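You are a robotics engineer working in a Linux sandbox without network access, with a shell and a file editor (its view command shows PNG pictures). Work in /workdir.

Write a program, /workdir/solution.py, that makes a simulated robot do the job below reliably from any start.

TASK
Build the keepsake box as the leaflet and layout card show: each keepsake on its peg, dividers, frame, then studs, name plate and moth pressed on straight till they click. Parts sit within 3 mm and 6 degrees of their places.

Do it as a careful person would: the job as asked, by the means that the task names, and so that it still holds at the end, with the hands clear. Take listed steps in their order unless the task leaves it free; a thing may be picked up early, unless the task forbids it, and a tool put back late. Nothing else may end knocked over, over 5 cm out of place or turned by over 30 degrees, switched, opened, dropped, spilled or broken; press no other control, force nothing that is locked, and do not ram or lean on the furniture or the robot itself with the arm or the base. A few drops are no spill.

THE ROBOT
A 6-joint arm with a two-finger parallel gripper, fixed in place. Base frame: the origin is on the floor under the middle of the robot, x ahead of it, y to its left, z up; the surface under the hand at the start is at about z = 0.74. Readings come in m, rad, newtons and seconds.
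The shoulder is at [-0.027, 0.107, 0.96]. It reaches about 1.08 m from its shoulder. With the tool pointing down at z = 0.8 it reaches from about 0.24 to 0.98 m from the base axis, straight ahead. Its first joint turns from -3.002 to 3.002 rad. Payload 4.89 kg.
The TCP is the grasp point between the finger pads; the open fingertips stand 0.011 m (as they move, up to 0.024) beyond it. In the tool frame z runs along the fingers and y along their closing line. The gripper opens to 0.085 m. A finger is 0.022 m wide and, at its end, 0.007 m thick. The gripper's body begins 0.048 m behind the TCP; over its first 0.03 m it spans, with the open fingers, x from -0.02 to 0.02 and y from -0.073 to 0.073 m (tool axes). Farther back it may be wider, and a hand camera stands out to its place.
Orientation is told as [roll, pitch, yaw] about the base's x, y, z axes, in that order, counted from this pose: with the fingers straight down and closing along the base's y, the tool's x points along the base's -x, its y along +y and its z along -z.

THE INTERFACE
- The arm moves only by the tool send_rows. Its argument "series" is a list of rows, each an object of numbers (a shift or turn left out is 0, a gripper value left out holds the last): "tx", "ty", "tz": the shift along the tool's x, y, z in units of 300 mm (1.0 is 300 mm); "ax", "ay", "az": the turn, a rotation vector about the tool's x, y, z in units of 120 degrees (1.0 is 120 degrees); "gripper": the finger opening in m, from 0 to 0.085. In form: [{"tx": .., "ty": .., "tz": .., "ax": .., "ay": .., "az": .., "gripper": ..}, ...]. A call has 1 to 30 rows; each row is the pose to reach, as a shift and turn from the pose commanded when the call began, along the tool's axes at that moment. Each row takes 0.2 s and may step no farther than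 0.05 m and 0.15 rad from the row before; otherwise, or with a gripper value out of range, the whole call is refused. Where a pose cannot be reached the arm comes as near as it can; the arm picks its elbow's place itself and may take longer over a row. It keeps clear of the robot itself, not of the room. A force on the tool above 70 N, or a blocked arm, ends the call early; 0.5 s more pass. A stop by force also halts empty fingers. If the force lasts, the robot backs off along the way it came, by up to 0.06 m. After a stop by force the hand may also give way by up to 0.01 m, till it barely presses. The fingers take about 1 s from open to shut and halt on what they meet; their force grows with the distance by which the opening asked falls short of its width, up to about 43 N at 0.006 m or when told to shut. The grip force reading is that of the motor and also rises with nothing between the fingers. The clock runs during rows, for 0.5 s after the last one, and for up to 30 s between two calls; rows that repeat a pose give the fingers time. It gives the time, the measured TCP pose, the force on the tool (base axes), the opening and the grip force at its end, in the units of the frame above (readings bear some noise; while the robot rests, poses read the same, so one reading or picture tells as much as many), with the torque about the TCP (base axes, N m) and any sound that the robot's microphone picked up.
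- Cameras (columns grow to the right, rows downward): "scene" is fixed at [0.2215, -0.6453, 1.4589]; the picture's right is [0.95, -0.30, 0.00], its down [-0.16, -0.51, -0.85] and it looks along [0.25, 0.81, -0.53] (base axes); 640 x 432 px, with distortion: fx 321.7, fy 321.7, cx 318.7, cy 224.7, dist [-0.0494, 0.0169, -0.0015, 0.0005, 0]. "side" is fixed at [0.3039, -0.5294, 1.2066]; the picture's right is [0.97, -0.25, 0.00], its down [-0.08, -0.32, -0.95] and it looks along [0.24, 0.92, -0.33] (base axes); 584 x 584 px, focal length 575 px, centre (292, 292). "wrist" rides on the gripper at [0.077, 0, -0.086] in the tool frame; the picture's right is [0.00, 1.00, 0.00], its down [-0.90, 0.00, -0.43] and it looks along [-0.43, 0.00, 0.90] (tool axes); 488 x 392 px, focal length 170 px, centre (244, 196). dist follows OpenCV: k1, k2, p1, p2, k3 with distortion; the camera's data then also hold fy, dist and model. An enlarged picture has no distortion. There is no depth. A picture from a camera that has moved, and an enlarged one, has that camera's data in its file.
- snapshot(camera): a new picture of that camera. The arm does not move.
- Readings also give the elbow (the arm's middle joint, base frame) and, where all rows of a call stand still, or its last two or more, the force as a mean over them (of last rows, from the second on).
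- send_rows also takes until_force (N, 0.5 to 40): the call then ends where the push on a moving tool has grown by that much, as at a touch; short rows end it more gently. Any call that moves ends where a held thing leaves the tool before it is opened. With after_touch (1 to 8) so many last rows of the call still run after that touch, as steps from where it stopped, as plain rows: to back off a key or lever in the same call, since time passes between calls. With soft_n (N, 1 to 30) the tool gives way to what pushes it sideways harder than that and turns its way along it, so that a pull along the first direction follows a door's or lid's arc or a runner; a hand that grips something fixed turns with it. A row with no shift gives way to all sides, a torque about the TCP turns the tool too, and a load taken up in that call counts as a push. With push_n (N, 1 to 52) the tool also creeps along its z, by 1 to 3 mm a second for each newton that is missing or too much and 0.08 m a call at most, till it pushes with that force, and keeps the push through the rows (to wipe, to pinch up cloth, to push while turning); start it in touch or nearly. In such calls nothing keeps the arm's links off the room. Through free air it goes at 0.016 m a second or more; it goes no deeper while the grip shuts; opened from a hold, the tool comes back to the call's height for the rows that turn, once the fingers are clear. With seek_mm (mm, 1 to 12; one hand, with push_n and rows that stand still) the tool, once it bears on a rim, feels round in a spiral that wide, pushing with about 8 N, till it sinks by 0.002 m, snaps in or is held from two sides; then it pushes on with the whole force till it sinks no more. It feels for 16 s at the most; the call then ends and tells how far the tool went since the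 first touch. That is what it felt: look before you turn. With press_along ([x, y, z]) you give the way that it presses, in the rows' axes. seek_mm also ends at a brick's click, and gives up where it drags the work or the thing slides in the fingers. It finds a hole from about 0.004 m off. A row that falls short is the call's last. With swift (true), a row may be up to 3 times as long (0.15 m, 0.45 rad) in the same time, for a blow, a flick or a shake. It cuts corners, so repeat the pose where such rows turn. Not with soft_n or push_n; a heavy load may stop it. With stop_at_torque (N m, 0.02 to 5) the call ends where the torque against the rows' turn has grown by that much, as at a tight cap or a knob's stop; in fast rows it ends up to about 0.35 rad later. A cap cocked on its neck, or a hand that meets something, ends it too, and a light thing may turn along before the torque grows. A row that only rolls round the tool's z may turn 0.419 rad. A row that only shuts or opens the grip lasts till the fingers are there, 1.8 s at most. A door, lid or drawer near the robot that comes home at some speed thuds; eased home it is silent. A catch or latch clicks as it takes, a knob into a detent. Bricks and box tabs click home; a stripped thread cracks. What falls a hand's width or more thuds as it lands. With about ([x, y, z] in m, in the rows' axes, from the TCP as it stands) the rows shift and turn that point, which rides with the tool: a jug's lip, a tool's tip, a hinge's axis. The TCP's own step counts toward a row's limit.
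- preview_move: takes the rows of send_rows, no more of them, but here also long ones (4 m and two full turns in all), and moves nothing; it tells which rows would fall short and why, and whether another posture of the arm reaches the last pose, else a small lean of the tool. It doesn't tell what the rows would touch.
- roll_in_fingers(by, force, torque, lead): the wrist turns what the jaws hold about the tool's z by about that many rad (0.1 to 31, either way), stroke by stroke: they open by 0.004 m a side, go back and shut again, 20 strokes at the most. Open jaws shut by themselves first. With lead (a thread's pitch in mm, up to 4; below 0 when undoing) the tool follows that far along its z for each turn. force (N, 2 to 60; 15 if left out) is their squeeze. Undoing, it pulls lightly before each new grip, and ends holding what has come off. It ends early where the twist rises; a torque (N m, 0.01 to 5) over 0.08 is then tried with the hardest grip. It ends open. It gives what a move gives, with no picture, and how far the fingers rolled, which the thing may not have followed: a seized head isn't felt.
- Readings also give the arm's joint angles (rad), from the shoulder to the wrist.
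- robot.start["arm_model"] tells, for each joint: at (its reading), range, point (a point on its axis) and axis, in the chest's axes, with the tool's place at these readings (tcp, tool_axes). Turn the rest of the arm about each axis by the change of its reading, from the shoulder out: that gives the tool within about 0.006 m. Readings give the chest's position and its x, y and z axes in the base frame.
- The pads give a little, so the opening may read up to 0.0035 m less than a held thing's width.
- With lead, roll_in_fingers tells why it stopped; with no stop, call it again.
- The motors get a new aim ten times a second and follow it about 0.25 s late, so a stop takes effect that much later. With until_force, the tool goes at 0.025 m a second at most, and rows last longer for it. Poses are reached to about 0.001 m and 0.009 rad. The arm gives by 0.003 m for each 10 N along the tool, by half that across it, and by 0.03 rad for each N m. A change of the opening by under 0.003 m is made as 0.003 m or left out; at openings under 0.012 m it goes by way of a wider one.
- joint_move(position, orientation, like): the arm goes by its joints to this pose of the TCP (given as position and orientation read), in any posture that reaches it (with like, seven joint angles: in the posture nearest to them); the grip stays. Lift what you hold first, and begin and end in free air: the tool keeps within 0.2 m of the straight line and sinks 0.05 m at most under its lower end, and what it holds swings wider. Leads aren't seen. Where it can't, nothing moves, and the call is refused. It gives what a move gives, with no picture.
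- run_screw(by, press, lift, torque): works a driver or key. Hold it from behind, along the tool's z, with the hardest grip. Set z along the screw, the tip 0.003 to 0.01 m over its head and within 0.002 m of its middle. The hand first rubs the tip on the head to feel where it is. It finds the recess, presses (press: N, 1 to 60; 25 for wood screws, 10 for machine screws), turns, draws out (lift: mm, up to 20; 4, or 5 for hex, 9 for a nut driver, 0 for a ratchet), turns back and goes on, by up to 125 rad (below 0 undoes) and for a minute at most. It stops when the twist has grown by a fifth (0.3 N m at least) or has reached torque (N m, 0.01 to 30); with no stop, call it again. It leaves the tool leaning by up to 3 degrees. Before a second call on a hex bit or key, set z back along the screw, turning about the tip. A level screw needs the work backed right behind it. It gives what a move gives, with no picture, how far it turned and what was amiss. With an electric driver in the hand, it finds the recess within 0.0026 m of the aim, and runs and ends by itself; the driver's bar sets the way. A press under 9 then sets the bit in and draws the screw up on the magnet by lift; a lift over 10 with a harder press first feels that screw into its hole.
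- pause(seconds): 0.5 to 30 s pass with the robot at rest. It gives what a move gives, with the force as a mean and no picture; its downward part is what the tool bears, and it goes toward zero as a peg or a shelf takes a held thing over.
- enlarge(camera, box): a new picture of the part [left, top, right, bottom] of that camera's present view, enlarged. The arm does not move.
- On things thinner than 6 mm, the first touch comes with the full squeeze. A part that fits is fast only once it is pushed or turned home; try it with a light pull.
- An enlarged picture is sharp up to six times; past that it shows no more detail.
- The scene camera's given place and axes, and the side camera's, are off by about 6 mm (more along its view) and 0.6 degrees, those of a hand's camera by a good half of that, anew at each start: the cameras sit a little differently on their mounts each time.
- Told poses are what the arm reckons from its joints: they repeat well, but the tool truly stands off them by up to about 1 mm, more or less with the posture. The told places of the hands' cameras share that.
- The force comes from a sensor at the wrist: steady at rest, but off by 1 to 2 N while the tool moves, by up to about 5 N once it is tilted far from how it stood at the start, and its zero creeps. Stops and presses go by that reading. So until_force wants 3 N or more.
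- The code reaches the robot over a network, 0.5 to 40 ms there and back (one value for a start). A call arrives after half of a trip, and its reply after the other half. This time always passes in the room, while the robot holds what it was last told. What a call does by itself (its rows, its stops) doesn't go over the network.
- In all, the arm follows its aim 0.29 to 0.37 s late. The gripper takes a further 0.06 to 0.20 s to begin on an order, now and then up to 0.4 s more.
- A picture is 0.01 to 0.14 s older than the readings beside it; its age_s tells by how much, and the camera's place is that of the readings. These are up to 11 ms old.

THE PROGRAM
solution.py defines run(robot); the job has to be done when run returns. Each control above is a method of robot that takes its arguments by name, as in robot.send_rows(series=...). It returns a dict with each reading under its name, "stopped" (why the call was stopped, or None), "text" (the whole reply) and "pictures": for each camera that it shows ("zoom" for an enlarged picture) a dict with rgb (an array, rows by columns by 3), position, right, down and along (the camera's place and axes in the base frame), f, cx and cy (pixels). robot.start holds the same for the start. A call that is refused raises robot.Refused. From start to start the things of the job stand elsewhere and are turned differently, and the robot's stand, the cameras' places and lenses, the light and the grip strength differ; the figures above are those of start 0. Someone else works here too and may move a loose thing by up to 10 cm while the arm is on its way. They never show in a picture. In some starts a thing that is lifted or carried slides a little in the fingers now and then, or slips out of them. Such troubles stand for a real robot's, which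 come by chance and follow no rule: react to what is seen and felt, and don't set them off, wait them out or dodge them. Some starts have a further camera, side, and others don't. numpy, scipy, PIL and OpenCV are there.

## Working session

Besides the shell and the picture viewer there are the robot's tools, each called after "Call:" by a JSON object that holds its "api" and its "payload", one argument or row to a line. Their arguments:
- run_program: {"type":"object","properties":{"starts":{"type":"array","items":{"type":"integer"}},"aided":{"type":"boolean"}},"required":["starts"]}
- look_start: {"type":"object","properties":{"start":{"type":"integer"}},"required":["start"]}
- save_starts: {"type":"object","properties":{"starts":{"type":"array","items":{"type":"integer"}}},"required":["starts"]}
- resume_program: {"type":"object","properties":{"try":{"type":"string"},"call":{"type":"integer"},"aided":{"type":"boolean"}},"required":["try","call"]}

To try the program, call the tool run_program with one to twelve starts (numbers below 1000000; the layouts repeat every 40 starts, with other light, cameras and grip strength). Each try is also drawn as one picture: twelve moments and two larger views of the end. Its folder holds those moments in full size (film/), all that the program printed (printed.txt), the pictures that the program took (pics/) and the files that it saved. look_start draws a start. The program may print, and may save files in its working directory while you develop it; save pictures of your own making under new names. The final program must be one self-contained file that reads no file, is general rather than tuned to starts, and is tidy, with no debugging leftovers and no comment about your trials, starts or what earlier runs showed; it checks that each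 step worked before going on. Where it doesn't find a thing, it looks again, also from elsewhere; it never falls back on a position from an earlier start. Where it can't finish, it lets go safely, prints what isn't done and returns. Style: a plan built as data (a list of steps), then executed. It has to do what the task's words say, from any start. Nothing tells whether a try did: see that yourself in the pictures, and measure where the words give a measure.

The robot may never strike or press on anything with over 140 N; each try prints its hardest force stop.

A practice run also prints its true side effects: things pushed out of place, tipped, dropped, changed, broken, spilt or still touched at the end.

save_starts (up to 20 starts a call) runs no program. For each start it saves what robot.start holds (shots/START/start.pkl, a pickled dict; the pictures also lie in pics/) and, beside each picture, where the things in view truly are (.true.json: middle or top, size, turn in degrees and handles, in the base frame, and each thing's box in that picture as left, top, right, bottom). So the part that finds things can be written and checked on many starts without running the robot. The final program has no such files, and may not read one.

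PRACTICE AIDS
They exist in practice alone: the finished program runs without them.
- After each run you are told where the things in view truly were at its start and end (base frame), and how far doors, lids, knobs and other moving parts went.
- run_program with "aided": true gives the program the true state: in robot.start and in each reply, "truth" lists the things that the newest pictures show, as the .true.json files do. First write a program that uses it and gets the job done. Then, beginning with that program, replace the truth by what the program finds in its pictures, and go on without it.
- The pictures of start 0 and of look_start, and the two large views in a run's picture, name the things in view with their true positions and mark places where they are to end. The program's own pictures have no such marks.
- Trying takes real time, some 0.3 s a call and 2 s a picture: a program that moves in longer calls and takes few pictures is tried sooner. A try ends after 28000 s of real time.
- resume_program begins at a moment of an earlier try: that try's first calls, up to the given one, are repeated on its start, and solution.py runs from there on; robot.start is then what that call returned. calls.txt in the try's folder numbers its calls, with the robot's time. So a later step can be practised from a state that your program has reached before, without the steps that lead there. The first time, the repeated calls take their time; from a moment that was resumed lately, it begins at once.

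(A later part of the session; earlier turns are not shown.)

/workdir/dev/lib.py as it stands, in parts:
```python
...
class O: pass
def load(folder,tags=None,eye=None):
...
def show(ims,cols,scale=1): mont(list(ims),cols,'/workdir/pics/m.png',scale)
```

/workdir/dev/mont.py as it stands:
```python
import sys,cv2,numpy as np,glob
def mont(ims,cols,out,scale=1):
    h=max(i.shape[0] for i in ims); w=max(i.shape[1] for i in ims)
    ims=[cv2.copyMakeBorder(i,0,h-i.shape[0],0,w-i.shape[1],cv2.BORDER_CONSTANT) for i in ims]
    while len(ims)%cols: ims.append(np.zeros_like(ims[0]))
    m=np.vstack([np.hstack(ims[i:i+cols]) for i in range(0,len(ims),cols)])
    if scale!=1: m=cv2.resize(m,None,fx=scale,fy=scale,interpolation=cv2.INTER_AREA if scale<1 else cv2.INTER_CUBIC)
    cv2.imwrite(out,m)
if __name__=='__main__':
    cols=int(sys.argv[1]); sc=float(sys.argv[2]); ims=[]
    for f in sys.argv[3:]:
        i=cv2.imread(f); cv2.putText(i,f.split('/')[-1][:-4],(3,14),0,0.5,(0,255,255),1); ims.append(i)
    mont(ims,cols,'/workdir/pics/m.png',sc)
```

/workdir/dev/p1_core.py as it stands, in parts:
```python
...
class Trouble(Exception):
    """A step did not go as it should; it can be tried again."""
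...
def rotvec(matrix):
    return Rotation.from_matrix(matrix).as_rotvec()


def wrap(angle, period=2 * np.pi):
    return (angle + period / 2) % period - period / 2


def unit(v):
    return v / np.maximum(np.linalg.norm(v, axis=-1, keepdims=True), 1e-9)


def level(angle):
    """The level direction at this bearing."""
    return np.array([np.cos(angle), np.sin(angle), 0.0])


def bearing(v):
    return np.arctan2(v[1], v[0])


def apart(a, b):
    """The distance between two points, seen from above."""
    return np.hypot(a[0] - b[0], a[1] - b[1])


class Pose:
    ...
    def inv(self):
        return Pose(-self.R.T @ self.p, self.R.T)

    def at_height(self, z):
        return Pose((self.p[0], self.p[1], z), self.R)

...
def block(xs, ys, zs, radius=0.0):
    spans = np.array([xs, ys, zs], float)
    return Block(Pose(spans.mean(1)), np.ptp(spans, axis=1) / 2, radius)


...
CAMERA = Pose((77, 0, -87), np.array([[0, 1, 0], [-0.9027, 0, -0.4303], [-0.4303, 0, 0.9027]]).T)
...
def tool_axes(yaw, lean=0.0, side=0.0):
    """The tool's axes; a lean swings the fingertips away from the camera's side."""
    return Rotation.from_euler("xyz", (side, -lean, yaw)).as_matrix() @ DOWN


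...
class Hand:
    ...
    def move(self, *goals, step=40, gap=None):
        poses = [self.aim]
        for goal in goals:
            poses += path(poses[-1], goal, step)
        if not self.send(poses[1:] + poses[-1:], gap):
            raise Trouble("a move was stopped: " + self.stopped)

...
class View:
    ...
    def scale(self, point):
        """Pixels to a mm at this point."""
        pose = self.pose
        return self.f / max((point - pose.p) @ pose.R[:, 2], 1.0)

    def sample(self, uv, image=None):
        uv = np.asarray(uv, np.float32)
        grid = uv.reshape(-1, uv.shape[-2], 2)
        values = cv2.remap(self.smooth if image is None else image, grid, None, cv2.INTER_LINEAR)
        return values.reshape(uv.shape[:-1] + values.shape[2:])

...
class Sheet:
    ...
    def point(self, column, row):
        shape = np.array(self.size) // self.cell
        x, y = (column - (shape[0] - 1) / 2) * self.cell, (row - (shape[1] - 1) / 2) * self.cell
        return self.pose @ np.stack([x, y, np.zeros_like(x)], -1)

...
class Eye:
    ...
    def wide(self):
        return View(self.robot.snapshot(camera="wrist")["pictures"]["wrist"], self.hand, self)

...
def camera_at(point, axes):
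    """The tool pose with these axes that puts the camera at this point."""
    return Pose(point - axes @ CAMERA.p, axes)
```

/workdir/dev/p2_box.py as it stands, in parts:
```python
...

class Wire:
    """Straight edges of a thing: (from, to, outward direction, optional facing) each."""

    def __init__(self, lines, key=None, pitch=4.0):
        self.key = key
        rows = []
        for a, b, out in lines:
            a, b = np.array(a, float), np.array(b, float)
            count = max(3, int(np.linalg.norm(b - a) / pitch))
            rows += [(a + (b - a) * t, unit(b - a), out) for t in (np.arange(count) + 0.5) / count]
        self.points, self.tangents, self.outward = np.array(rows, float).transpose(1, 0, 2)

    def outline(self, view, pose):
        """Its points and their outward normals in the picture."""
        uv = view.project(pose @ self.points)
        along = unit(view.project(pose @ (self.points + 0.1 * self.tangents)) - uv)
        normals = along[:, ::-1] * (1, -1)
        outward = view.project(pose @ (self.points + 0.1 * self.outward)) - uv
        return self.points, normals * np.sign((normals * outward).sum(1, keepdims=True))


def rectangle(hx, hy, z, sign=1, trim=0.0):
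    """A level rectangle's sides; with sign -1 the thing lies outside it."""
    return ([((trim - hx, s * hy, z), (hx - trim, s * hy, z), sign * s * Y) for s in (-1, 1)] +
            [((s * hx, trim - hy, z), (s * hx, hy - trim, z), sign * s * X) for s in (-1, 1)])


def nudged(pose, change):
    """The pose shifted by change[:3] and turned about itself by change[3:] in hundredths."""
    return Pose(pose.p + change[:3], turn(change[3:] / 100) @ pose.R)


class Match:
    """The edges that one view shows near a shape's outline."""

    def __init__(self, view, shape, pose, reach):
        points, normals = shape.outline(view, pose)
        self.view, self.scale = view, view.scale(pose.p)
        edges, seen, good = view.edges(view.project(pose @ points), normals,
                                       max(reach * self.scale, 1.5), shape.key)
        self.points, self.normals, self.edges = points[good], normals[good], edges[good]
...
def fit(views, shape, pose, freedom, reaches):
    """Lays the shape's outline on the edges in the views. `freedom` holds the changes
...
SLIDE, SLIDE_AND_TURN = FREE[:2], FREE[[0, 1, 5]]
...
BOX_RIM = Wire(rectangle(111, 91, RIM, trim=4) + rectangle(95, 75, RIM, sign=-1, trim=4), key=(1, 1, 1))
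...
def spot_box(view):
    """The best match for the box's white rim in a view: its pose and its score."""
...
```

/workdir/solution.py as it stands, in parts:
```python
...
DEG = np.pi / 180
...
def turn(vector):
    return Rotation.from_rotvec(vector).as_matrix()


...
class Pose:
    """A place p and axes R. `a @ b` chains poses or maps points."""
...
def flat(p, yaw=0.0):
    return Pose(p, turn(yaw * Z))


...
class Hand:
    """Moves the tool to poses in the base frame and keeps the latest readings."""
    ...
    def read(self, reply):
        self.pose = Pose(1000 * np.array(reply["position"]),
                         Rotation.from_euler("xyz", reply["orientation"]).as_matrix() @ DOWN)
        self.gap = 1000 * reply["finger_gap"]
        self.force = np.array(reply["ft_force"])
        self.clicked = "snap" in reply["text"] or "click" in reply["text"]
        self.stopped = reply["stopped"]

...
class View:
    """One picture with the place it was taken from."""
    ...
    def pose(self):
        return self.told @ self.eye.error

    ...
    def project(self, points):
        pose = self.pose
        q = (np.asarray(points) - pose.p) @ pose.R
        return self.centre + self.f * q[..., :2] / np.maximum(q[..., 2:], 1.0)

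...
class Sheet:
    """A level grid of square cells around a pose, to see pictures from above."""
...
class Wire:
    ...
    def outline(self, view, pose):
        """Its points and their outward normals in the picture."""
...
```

View /workdir/pics/m.png

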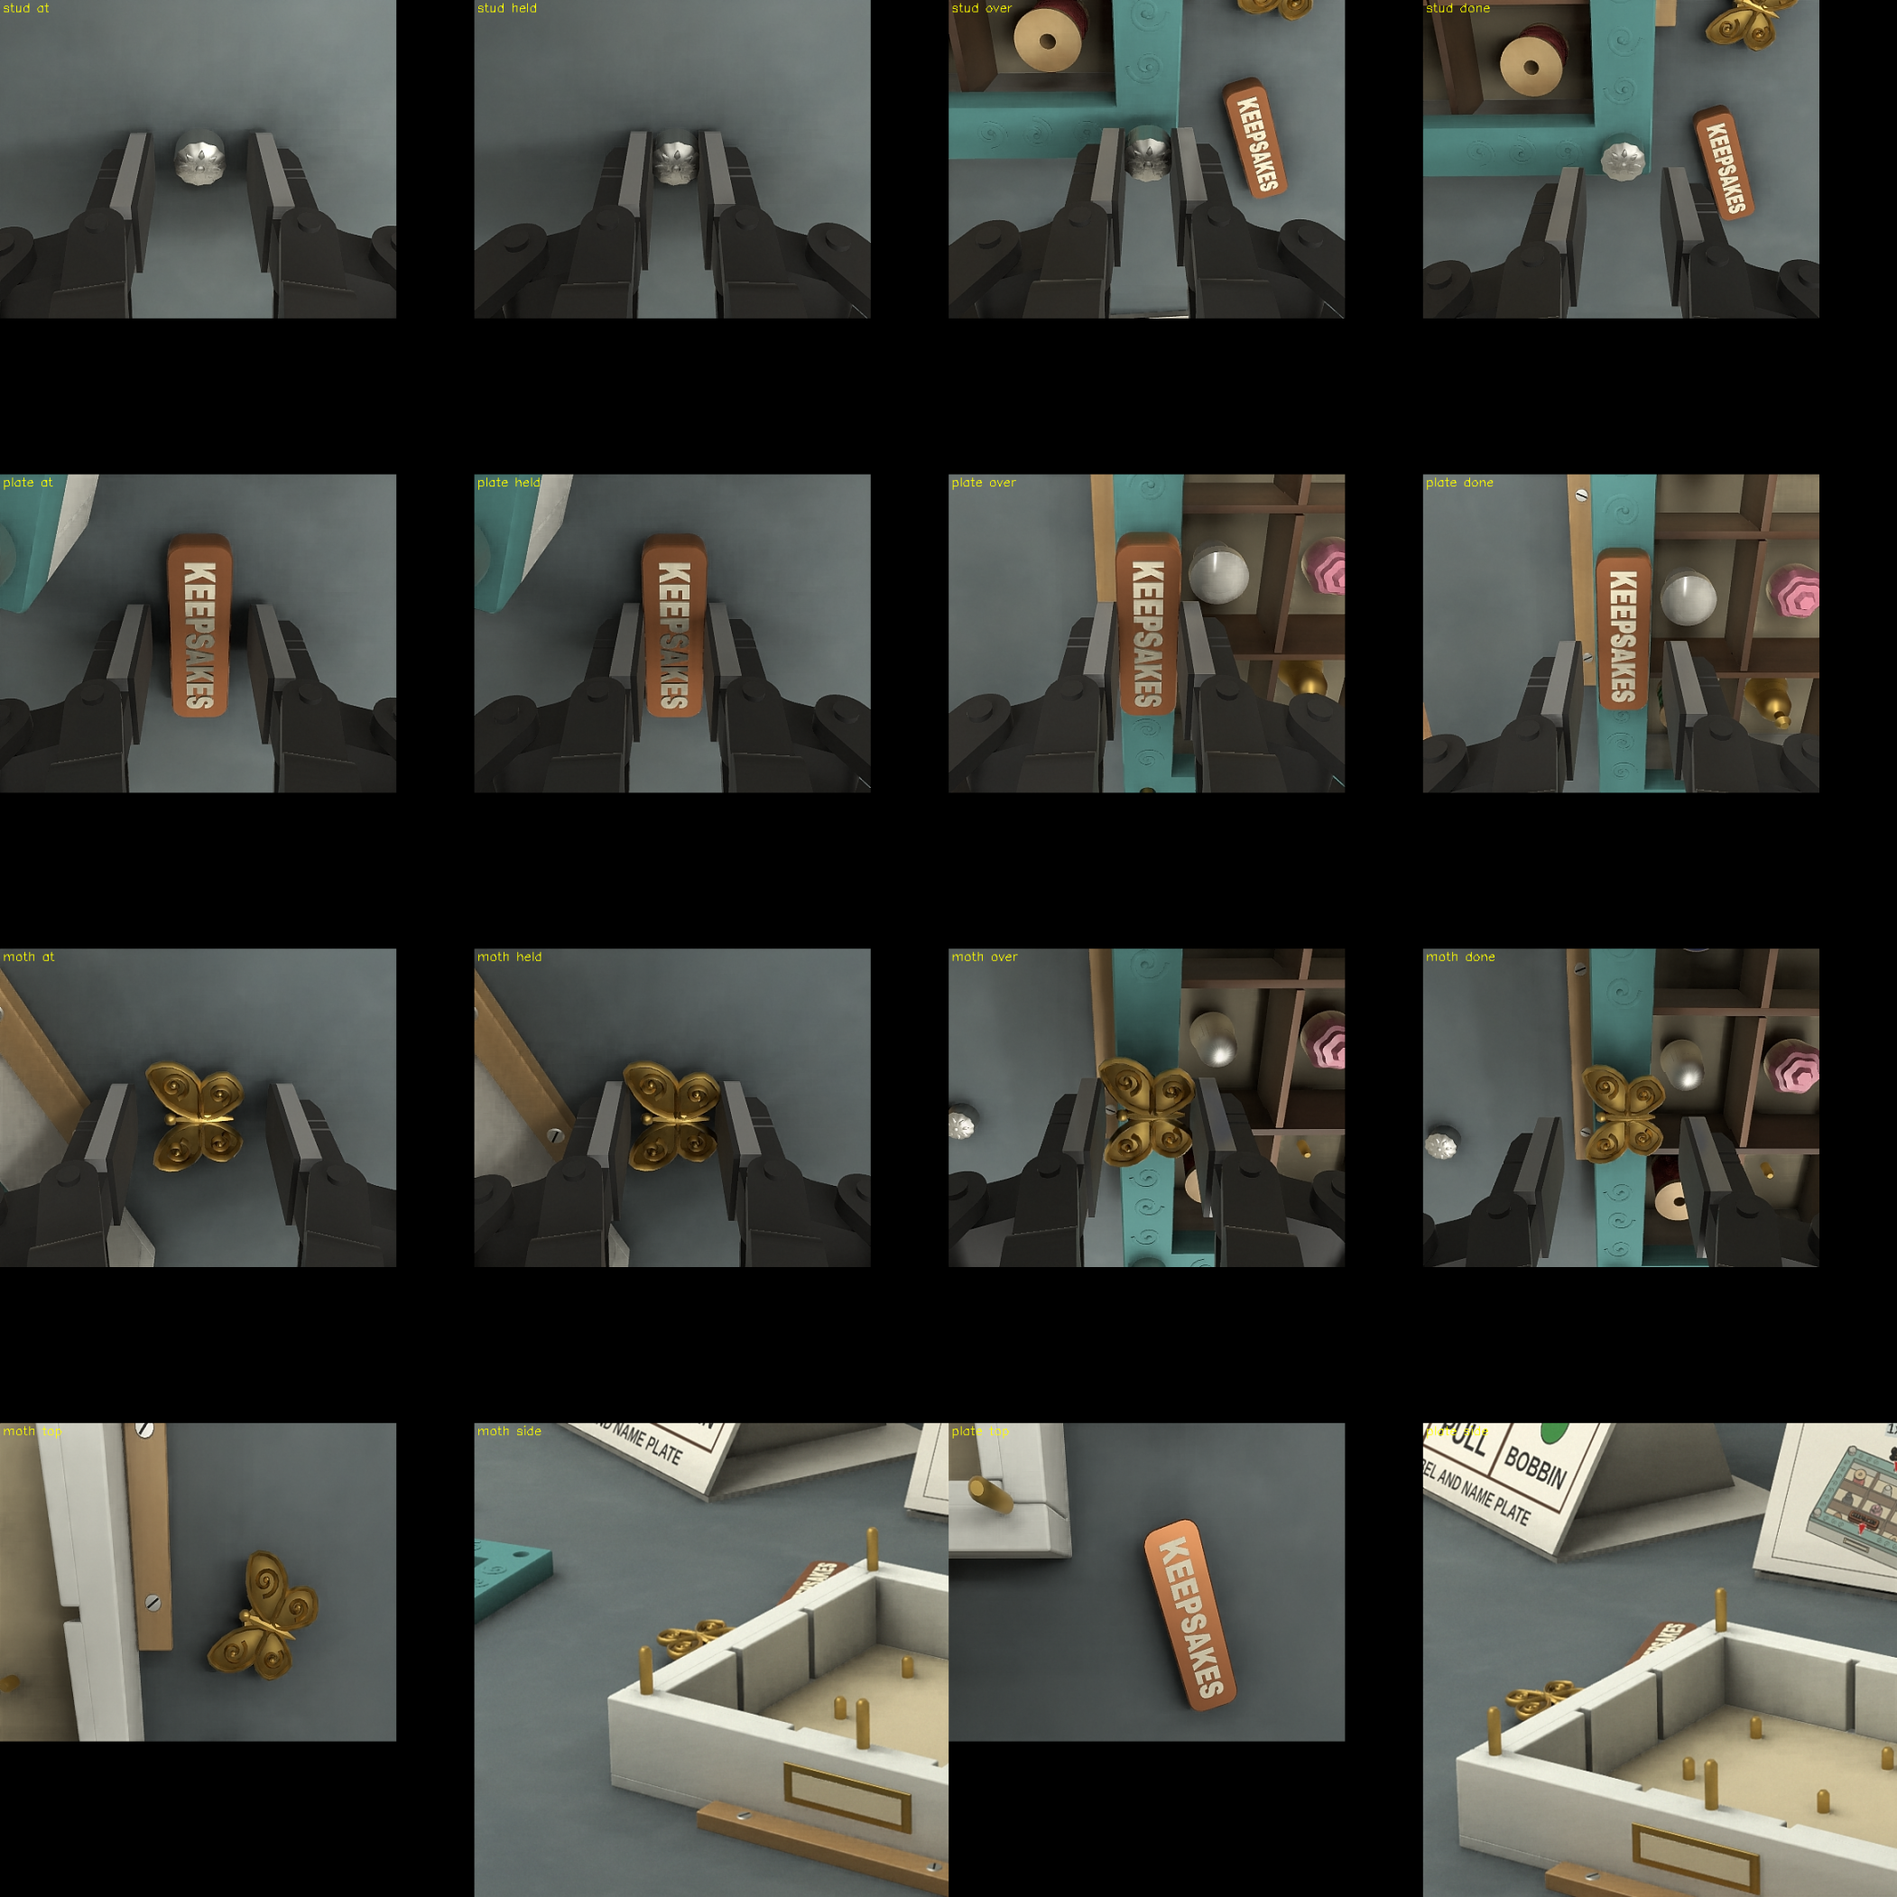

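```bash
cd /workdir; cat >> dev/lib.py <<'E'
def old(run,idx):
    """views of the early experiments on start 0"""
    G=pickle.load(open(f'/workdir/runs/{run}_start0/geo.pkl','rb')); out=[]
    for i in idx:
        tag,pic,r=G[i]; rob=O(); rob.start=dict(r); h=Hand(rob); e=O(); e.error=Pose((-1.57,1.51,-3.56+0.5),turn(np.array([-0.1,3.9,1.9])/1000))
        v=View(pic,h,e); v.tag=tag; v.n=i; out.append(v)
    return out
def grid(v,pose,size,cell,step=10,gain=1):
    sh=Sheet(pose,size,cell); c,ok=sh.draw(v); im=np.ascontiguousarray(np.clip(c*gain,0,255)[::-1,:,::-1].astype(np.uint8)); h,w=im.shape[:2]; o=im.copy()
    for x in np.arange(-1000,1000,step):
        u=int(round((w-1)/2+x/cell)); r=int(round((h-1)/2-x/cell))
        cv2.line(o,(u,0),(u,h),(0,0,255) if x==0 else (255,255,0),1); cv2.line(o,(0,r),(w,r),(0,0,255) if x==0 else (255,255,0),1)
        cv2.putText(im,'%d'%x,(u+2,h-3),0,0.35,(0,255,255),1); cv2.putText(im,'%d'%x,(2,r-2),0,0.35,(0,255,255),1)
    return cv2.addWeighted(im,0.7,o,0.3,0)
def draw(im,v,shape,pose,col=(0,255,0)):
    for u in v.project(pose@shape.outline(v,pose)[0]): cv2.circle(im,tuple(np.round(u*8).astype(int)),6,col,-1,cv2.LINE_AA,3)
    return im
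E
grep -n "moth\|plate" runs/009_start0/solution.py | head; python3 - <<'E'
exec(open('/workdir/dev/lib.py').read())
V=old('004',[28])+old('009',[12,13])
for v in V: print(v.pose.p,v.tool.p,v.tool.yaw/DEG)
p=V[2].tool.p; yaw=V[2].tool.yaw+np.pi
ims=[]
for z in (749,754):
    ims+=[grid(v,flat((p[0],p[1],z),yaw+np.pi),(60,60),0.12,5,1.5) for v in V]
show(ims,3)
E
```

```text
69:    for n,p,yaw,g,t,tyaw in [('stud',np.array([0.36519,0.84292,0.74]),y,0.03,(-100,80),y),('plate',pc,pa,0.032,(0,-80),-0.7835),('moth',mc,ma+np.pi,0.042,(0,80),-0.7835+np.pi)]:
[465.86 583.59 901.7 ] [519.  639.4 811.5] -135.08010886174347
[386.89 585.47 950.82] [458.8 612.4 860.1] -159.77458983188194
[386.5  584.56 857.32] [457.9 612.5 766.8] -159.43081515480344
```

View /workdir/pics/m.png

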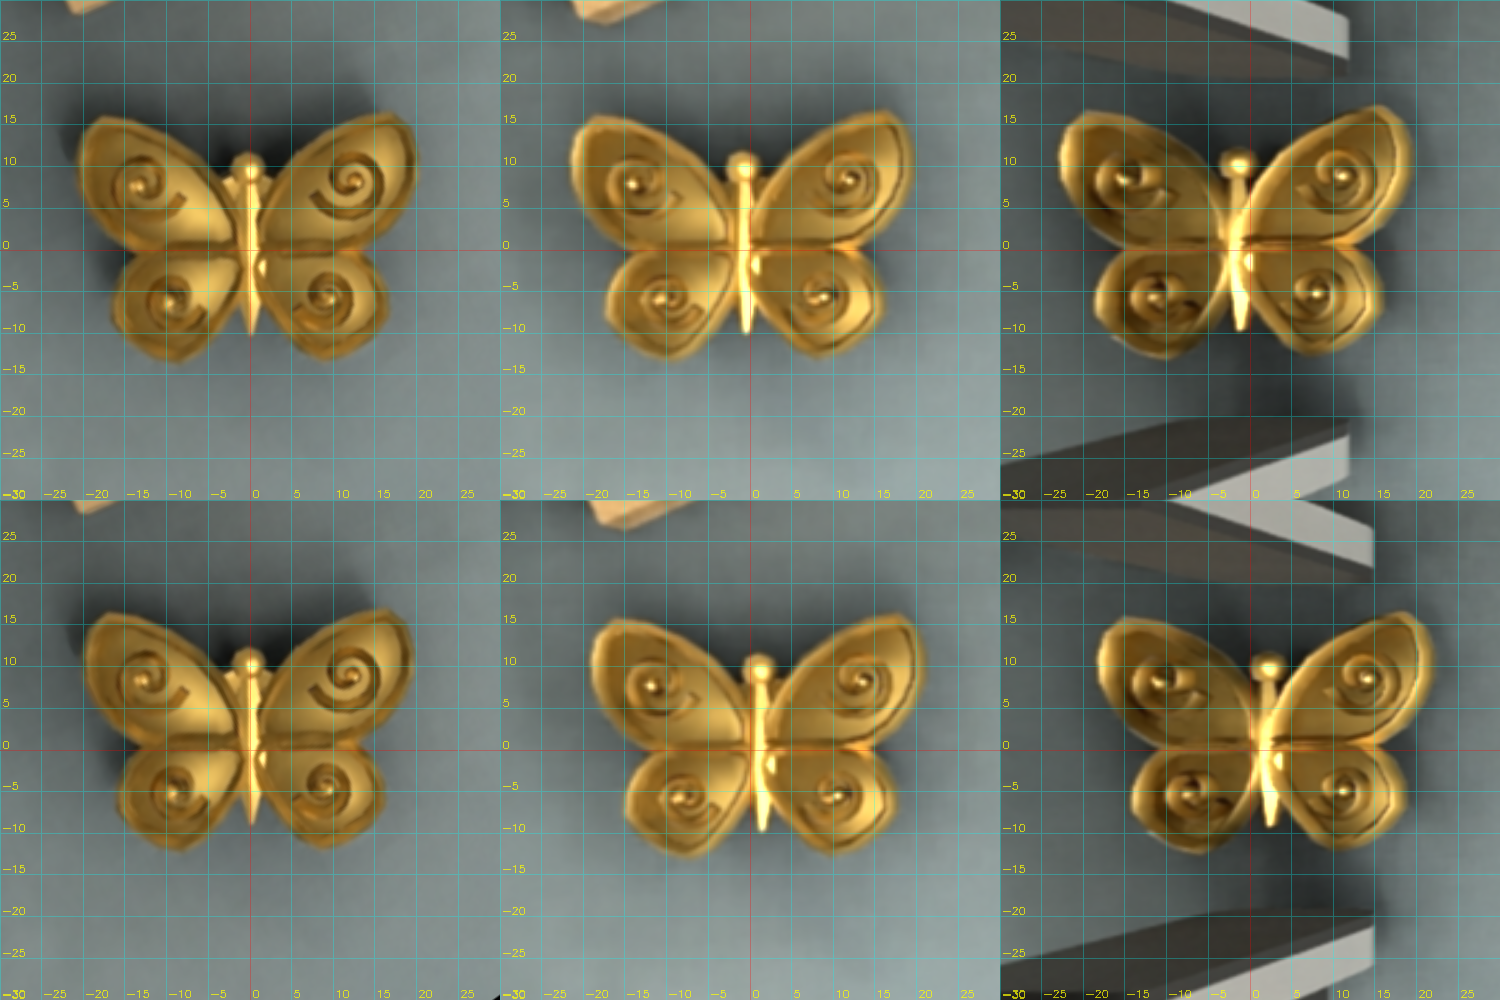

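```bash
cd /workdir; python3 - <<'E'
exec(open('/workdir/dev/lib.py').read())
V=old('004',[29])+old('009',[6,7])
p=V[2].tool.p; yaw=V[2].tool.yaw+np.pi
ims=[]
a=np.vstack([grid(v,flat((p[0],p[1],z),yaw),(76,30),0.12,5,1.2) for v,z in ((V[0],749),(V[1],749),(V[2],749),(V[2],740))])
box=flat((547.51,477.75,740),-44.97*DEG)
R=load('runs/015_start0',['survey'])
b=np.vstack([grid(R[9],box@Pose((260,122,z)),(230,170),0.34,10,1.2) for z in (16,36)])
W=old('004',[28,44,46,47])
c=np.vstack([grid(W[0],box@Pose((-110,20,8)),(80,80),0.16,5,1), grid(W[2],box@Pose((0,-102,20),turn(np.pi/2*X)),(160,160),0.32,10,1)])
show([a,b,c],3)
E
```

```text
Traceback (most recent call last):
  File "<stdin>", line 9, in <module>
  File "<string>", line 30, in old
TypeError: 'NoneType' object is not iterable
```

View /workdir/pics/m.png

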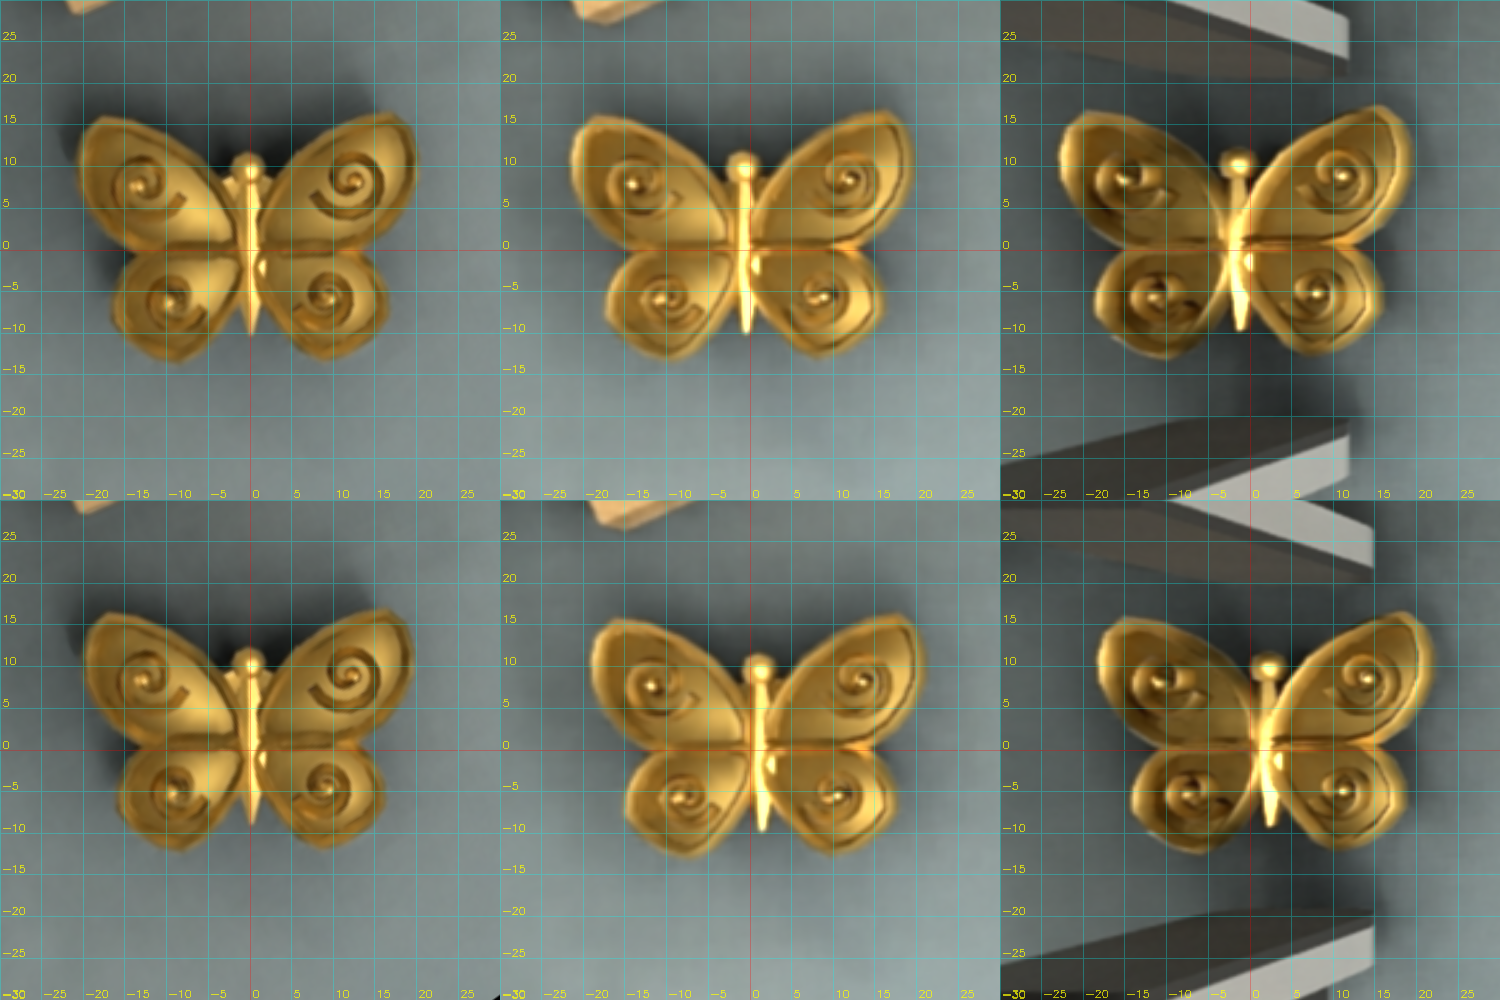

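```bash
cd /workdir; sed -i "s/tag,pic,r=G\[i\]; rob=O(); rob.start=dict(r)/tag,pic,r=G[i]; rob=O(); rob.start=dict(r or G[0][2])/" dev/lib.py; python3 - <<'E'
exec(open('/workdir/dev/lib.py').read())
V=old('004',[29])+old('009',[6,7])
p=V[2].tool.p; yaw=V[2].tool.yaw+np.pi
a=np.vstack([grid(v,flat((p[0],p[1],z),yaw),(76,30),0.12,5,1.2) for v,z in ((V[0],749),(V[1],749),(V[2],749),(V[2],740))])
box=flat((547.51,477.75,740),-44.97*DEG)
R=load('runs/015_start0',['survey'])
b=np.vstack([grid(R[9],box@Pose((260,122,z)),(230,170),0.34,10,1.2) for z in (16,36)])
W=old('004',[28,46]); W[1].eye.error=Pose()
c=np.vstack([grid(W[0],box@Pose((-110,20,8)),(80,80),0.16,5,1), grid(W[1],box@Pose((0,-102,20),turn(np.pi/2*X)),(160,160),0.32,10,1)])
show([a,b,c],3)
E
```

```text
(no output)
```

View /workdir/pics/m.png

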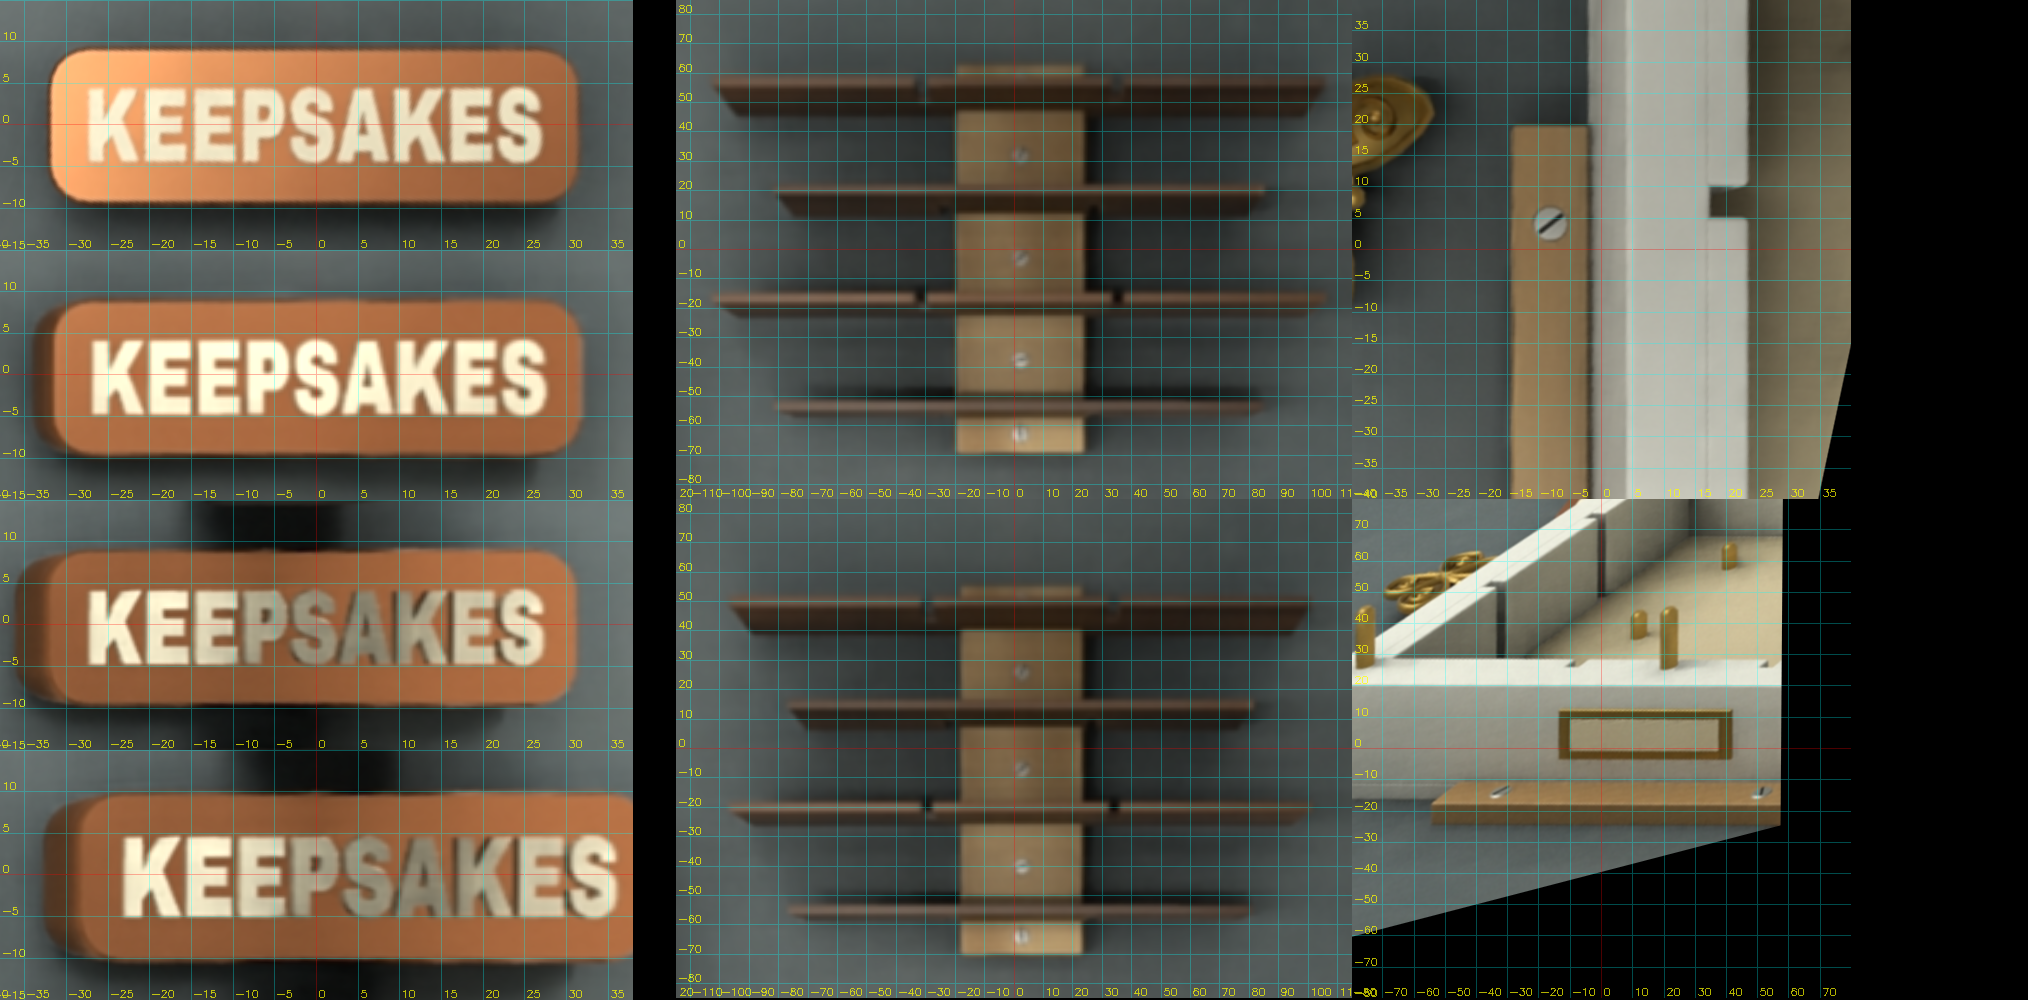

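```bash
cd /workdir
python3 - <<'E'
exec(open('/workdir/dev/lib.py').read())
# basin of the rim fit with different keys
for f in sorted(glob.glob('runs/015_*')):
    A=load(f,['find']); b=pickle.load(open(f+'/box.pkl','rb')); box=Pose(b['p'],b['R'])
    c,sc=spot_box(A[-2]); c=flat(c.p,box.yaw+wrap(c.yaw-box.yaw,np.pi))
    out=[]
    for key in ((1,1,1),(0,0,1),(-0.5,0,1)):
        BOX_RIM.key=key; r=[]
        for d in ((0,0),(7,0),(-7,0),(0,7),(0,-7)):
            g,s=fit([A[-1]],BOX_RIM,c@Pose((*d,0)),SLIDE_AND_TURN,(10,5,3)); r.append(round(float(apart(g.p,box.p))))
        out.append((r,round(float(s),2)))
    print(f[9:],round(sc,2),(box.inv()@c.p),out)
E
```

```text
start0 0.85 [-2.59 -1.52  0.73] [([2, 1, 1, 1, 1], 0.44), ([1, 1, 2, 1, 1], 0.41), ([1, 1, 1, 1, 1], 0.43)]
start1 0.79 [-3.03  3.77  0.23] [([3, 3, 3, 3, 3], 0.94), ([3, 3, 3, 3, 3], 0.94), ([3, 3, 3, 3, 3], 0.93)]
start10 0.73 [-3.31  0.76  0.09] [([6, 5, 6, 6, 6], 0.45), ([6, 5, 6, 6, 6], 0.46), ([6, 6, 6, 6, 6], 0.45)]
start14 0.72 [-1.98  0.13  0.19] [([0, 6, 5, 0, 0], 0.46), ([0, 0, 5, 0, 5], 0.45), ([0, 0, 5, 0, 0], 0.45)]
start15 0.77 [-0.84 -7.31  1.18] [([4, 14, 12, 4, 7], 0.37), ([4, 14, 4, 5, 7], 0.33), ([5, 14, 5, 4, 7], 0.35)]
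start19 0.78 [-4.96  3.26  1.22] [([4, 4, 4, 4, 4], 0.9), ([4, 4, 4, 4, 4], 0.92), ([4, 4, 4, 4, 4], 0.91)]
start5 0.73 [-4.77  2.76  0.53] [([7, 3, 7, 7, 7], 0.49), ([7, 3, 7, 7, 7], 0.49), ([3, 3, 7, 7, 3], 0.47)]
start8 0.75 [-0.83  2.74  0.73] [([2, 2, 2, 2, 2], 0.85), ([2, 2, 2, 2, 2], 0.88), ([2, 2, 2, 2, 2], 0.9)]
```

```bash
cd /workdir; python3 - <<'E'
s=open('dev/p2_box.py').read()
a=s.index('class Wire:'); 
new='''class Wire:
    """Straight edges of a thing, each as (from, to, outward direction)."""

    def __init__(self, lines, key=None, pitch=4.0):
        self.key = key
        rows = []
        for a, b, out in lines:
            a, b = np.array(a, float), np.array(b, float)
            count = max(3, int(np.linalg.norm(b - a) / pitch))
            rows += [(a + (b - a) * t, unit(b - a), out) for t in (np.arange(count) + 0.5) / count]
        self.points, self.tangents, self.outward = np.array(rows, float).transpose(1, 0, 2)

    def outline(self, view, pose):
        """Points on its edges, and their outward normals in the picture."""
        uv = view.project(pose @ self.points)
        along = unit(view.project(pose @ (self.points + 0.1 * self.tangents)) - uv)
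        normals = along[:, ::-1] * (1, -1)
        outward = view.project(pose @ (self.points + 0.1 * self.outward)) - uv
        return self.points, normals * np.sign((normals * outward).sum(1, keepdims=True))


class Body:
    """A thing made of convex pieces, each given by its corners."""

    def __init__(self, pieces, key=None, pitch=1.0):
        self.pieces, self.key, self.pitch = [np.array(p, float) for p in pieces], key, pitch
        self.points = np.vstack(self.pieces)

    def hulls(self, view, pose):
        for piece in self.pieces:
            uv = np.clip(view.project(pose @ piece), -3e3, 3e3).astype(np.float32)
            ring = cv2.convexHull(uv, returnPoints=False)[:, 0]
            yield piece[ring], uv[ring]

    def mask(self, view, pose):
        mask = np.zeros(view.open.shape, np.uint8)
        for _, uv in self.hulls(view, pose):
            cv2.fillConvexPoly(mask, np.round(uv * 8).astype(np.int32), 1, shift=3)
        return mask

    def outline(self, view, pose):
        """Points on its silhouette, and their outward normals in the picture."""
        points, normals = [], []
        for corners, uv in self.hulls(view, pose):
            sides = np.roll(uv, -1, 0) - uv
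            run = np.r_[0, np.cumsum(np.linalg.norm(sides, axis=1))]
            at = np.arange(0, run[-1], self.pitch * view.scale(pose.p))
            i = np.searchsorted(run, at, "right") - 1
            t = ((at - run[i]) / (run[i + 1] - run[i]))[:, None]
            points.append(corners[i] * (1 - t) + np.roll(corners, -1, 0)[i] * t)
            normals.append(unit(sides[i])[:, ::-1] * (1, -1))
        points, normals = np.vstack(points), np.vstack(normals)
        outer = view.sample(view.project(pose @ points) + 1.6 * normals, self.mask(view, pose)) == 0
        return points[outer], normals[outer]


def rectangle(hx, hy, z, sign=1, trim=0.0):
    """A level rectangle's sides; with sign -1 the thing lies outside it."""
    return ([((trim - hx, s * hy, z), (hx - trim, s * hy, z), sign * s * Y) for s in (-1, 1)] +
            [((s * hx, trim - hy, z), (s * hx, hy - trim, z), sign * s * X) for s in (-1, 1)])


def prism(plan, zs):
    return [(x, y, z) for x, y in plan for z in zs]


def lathe(profile, **options):
    """A round body from its (radius, height) pairs."""
    circle = np.array([level(a) for a in np.arange(48) * np.pi / 24])
    rings = [r * circle + z * Z for r, z in profile]
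    return Body([np.vstack(pair) for pair in zip(rings, rings[1:])], **options)


def nudged(pose, change):
    """The pose shifted by change[:3] and turned about itself by change[3:] in hundredths."""
    return Pose(pose.p + change[:3], turn(change[3:] / 100) @ pose.R)


class Match:
    """The edges that one view shows near a shape's outline."""

    def __init__(self, view, shape, pose, reach):
        points, normals = shape.outline(view, pose)
        self.view, self.scale = view, view.scale(pose.p)
        edges, seen, good = view.edges(view.project(pose @ points), normals,
                                       max(reach * self.scale, 1.5), shape.key)
        self.points, self.normals, self.edges = points[good], normals[good], edges[good]
        self.seen = seen.sum()

    def misses(self, pose):
        """How far the edges lie outside the outline, in mm."""
        return ((self.edges - self.view.project(pose @ self.points)) * self.normals).sum(1) / self.scale


def solve(misses, count, scale):
    """Gauss-Newton steps from zero in which misses well over the scale count little."""
    x = np.zeros(count)
    base = misses(x)
    slopes = np.array([misses(0.01 * e) - base for e in np.eye(count)]).T / 0.01
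    for soft in (4, 2, 1, 1, 1):
        weighted = slopes.T / (1 + (base / (soft * scale)) ** 2)
        x -= np.linalg.solve(weighted @ slopes + 0.02 * np.eye(count), weighted @ base + 0.02 * x)
        base = misses(x)
    return x


def fit(views, shape, pose, freedom, reaches):
    """Lays the shape's outline on the edges in the views. `freedom` holds the changes
    allowed, one a row. Gives the pose and the share of the visible outline that fits."""
    for reach in reaches:
        matches = [Match(view, shape, pose, reach) for view in views]
        if sum(len(m.points) for m in matches) < 8:
            return pose, 0.0
        change = solve(lambda x: np.concatenate([m.misses(nudged(pose, x @ freedom)) for m in matches]),
                       len(freedom), reach / 5)
        pose = nudged(pose, change @ freedom)
    close = sum((np.abs(m.misses(pose)) < max(0.5, 0.7 / m.scale)).sum() for m in matches)
    return pose, close / sum(m.seen for m in matches)


def best_fit(views, shape, poses, freedom, reaches):
    return max((fit(views, shape, pose, freedom, reaches) for pose in poses), key=lambda found: found[1])


def around(pose, step):
    return [pose + pose.R @ (x, y, 0) for x, y in product((0, -step, step), repeat=2)]


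FREE = np.eye(6)
SLIDE, SLIDE_AND_TURN, STAY_LEVEL = FREE[:2], FREE[[0, 1, 5]], FREE[[0, 1, 2, 5]]


def spot(sheet, feature, pattern, reach, yaws):
    """Where on the sheet the feature looks most like pattern(x, y), which is nan where
    it does not matter. Gives that pose and the likeness."""
    n = int(reach / sheet.cell)
    x, y = np.meshgrid(*[np.arange(-n, n + 1) * sheet.cell] * 2)
    feature = cv2.copyMakeBorder(feature.astype(np.float32), n, n, n, n, cv2.BORDER_REPLICATE)
    best = (sheet.pose, -1.0)
    for yaw in yaws:
        wanted = pattern(x * np.cos(yaw) + y * np.sin(yaw), y * np.cos(yaw) - x * np.sin(yaw))
        known = np.isfinite(wanted).astype(np.float32)
        wanted = np.nan_to_num(wanted - np.nanmean(wanted)).astype(np.float32)
        total, square, common = (cv2.matchTemplate(a, b, cv2.TM_CCORR)
                                 for a, b in ((feature, known), (feature ** 2, known), (feature, wanted)))
        spread = np.maximum(square - total ** 2 / known.sum(), 0) + 0.05 * feature.var() * known.sum()
        _, score, _, (column, row) = cv2.minMaxLoc(common / np.sqrt(spread * (wanted ** 2).sum()))
        if score > best[1]:
            best = (flat(sheet.point(np.array(column), np.array(row)), sheet.pose.yaw + yaw), score)
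    return best


# ---------------------------------------------------------------- the box

TABLE = 740.0
FLOOR, RIM, PEG_TOP, FRAME_TOP, PIN_TOP = 6.0, 37.5, 14.5, 49.5, 57.5
BOX_RIM = Wire(rectangle(111, 91, RIM, trim=4) + rectangle(95, 75, RIM, sign=-1, trim=4), key=(0, 0, 1))
BOX_CORNERS = block((-124, 124), (-104, 104), (RIM, RIM)).corners()
HIGH = 410.0


def rim_pattern(x, y):
    out = np.maximum(np.abs(x) - 111, np.abs(y) - 91)
    return np.where(out < 25, np.interp(out, (-22, -14, -2, 2), (0.6, 1, 1, 0)), np.nan)


def spot_box(view):
    """The best match for the box's white rim in a view, and the likeness."""
    sheet = Sheet(Pose((*view.pose.p[:2], TABLE + RIM)), (1000, 1000), 4.0)
    colours, shown = sheet.draw(view)
    pale = np.sqrt(colours.min(2))
    rim, score = spot(sheet, np.where(shown, pale, np.median(pale[shown])), rim_pattern, 170,
                      np.arange(0, 180, 3) * DEG)
    return rim.at_height(TABLE), score


def find_box(hand, eye):
    """Looks down from high up, farther and farther to the sides, till it sees the box."""
    start = bearing(hand.pose.p)
    hand.move(hand.pose.at_height(max(hand.pose.p[2], TABLE + HIGH + CAMERA.p[2])))
    for radius, swing in product((600, 480), (0, -25, 25, -50, 50, -75, 75)):
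        way = start + swing * DEG
        hand.move(camera_at(radius * level(way) + (TABLE + HIGH) * Z, tool_axes(way)))
        box, score = spot_box(eye.wide())
        if score > 0.62:
            box, share = best_fit([eye.close(box @ BOX_CORNERS)], BOX_RIM, around(box, 6), STAY_LEVEL, (7, 4, 2))
            if share > 0.55:
                return flat((*box.p[:2], TABLE), box.yaw + np.pi * (box.R[:, 1] @ box.p < 0))
    raise Trouble("the box was not found")


def calibrate(eye, views, box):
    """Finds how the camera sits, and the box's exact pose, from several views of the rim."""
    seen_at = [best_fit([view], BOX_RIM, around(box, 8), STAY_LEVEL, (7, 4, 2))[0] for view in views]
    for reach in (2.5, 1.5, 1.0):
        matches = [Match(view, BOX_RIM, pose, reach) for view, pose in zip(views, seen_at)]
        error = eye.error

        def misses(x):
            eye.error = nudged(error, x[:6])
            trial = nudged(box, x[6:10] @ STAY_LEVEL)
            return np.concatenate([m.misses(trial) - x[10] for m in matches])

        x = solve(misses, 11, reach ** 2 / 5)
        eye.error, box = nudged(error, x[:6]), nudged(box, x[6:10] @ STAY_LEVEL)
        seen_at = [box] * len(views)
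    print('cal', eye.error.p.round(2), (rotvec(eye.error.R) * 1000).round(1), box.p.round(2), round(box.yaw / DEG, 2), 'bias %.2f' % x[10],
          [round(float(np.mean(abs(m.misses(box)) < .5)), 2) for m in matches])
    return box


'''
open('dev/p2_box.py','w').write(s[:a]+new)
E
python3 - <<'E'
exec(open('/workdir/dev/lib.py').read())
import time
for f in sorted(glob.glob('runs/015_*')):
    e=O(); e.error=Pose(); A=load(f,['find'],e); t=time.time()
    c,sc=spot_box(A[-2]); box,sh=best_fit([A[-1]], BOX_RIM, around(c, 6), STAY_LEVEL, (7, 4, 2))
    box=flat((*box.p[:2], TABLE), box.yaw + np.pi * (box.R[:, 1] @ box.p < 0))
    print(f[9:],[round(spot_box(a)[1],2) for a in A if a.f<200],round(sh,2),end=' ')
    box=calibrate(e,load(f,['cal'],e),box); pickle.dump(dict(p=box.p,R=box.R,ep=e.error.p,eR=e.error.R),open(f+'/box2.pkl','wb'))
print(time.time()-t)
E
```

```text
start0 [0.85] 0.95 cal [-1.61  1.51 -3.56] [-0.1  4.   1.9] [547.52 477.75 739.77] -44.96 bias -0.11 [1.0, 1.0, 0.99, 1.0, 0.99, 0.97, 0.98]
start1 [0.79] 0.9 cal [-0.97 -3.27 -4.41] [ 1.5  6.  -4. ] [619.68 334.7  740.23] -45.04 bias -0.06 [1.0, 0.99, 1.0, 1.0, 1.0, 0.98, 1.0]
start10 [0.72] 0.89 cal [0.17 0.99 1.74] [ 0.1 -6.5 -0.7] [618.21 407.33 740.39] -44.97 bias -0.08 [1.0, 1.0, 1.0, 1.0, 1.0, 1.0, 0.98]
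start14 [0.49, 0.57, 0.47, 0.47, 0.7] 0.89 cal [ 1.97 -5.44  7.57] [-3.5 -0.6 -1.3] [582.71 300.5  740.3 ] -44.91 bias -0.06 [1.0, 1.0, 1.0, 1.0, 1.0, 1.0, 1.0]
start15 [0.62, 0.7] 0.82 cal [ 1.45  0.47 -3.5 ] [-2.5 -0.3 -3.1] [476.05 476.7  739.29] -45.07 bias -0.09 [1.0, 0.97, 1.0, 1.0, 1.0, 1.0, 0.93]
start19 [0.78] 0.9 cal [-2.39 -0.87 -0.26] [ 1.3 -1.4 -4.2] [512.1  512.69 739.24] -45.11 bias -0.00 [0.99, 1.0, 1.0, 1.0, 1.0, 0.99, 0.99]
start5 [0.68, 0.72] 0.92 cal [-2.51 -1.48  7.48] [ 0.6 -4.8 -1.9] [477.44 477.47 739.95] -44.98 bias -0.04 [1.0, 1.0, 1.0, 1.0, 0.99, 1.0, 0.99]
start8 [0.76] 0.87 cal [-1.4  -2.98  2.  ] [ 4.8 -0.2  8. ] [ 512.29 -370.94  739.73] -135.05 bias -0.02 [0.99, 0.99, 1.0, 1.0, 1.0, 0.99, 1.0]
0.671367883682251
```

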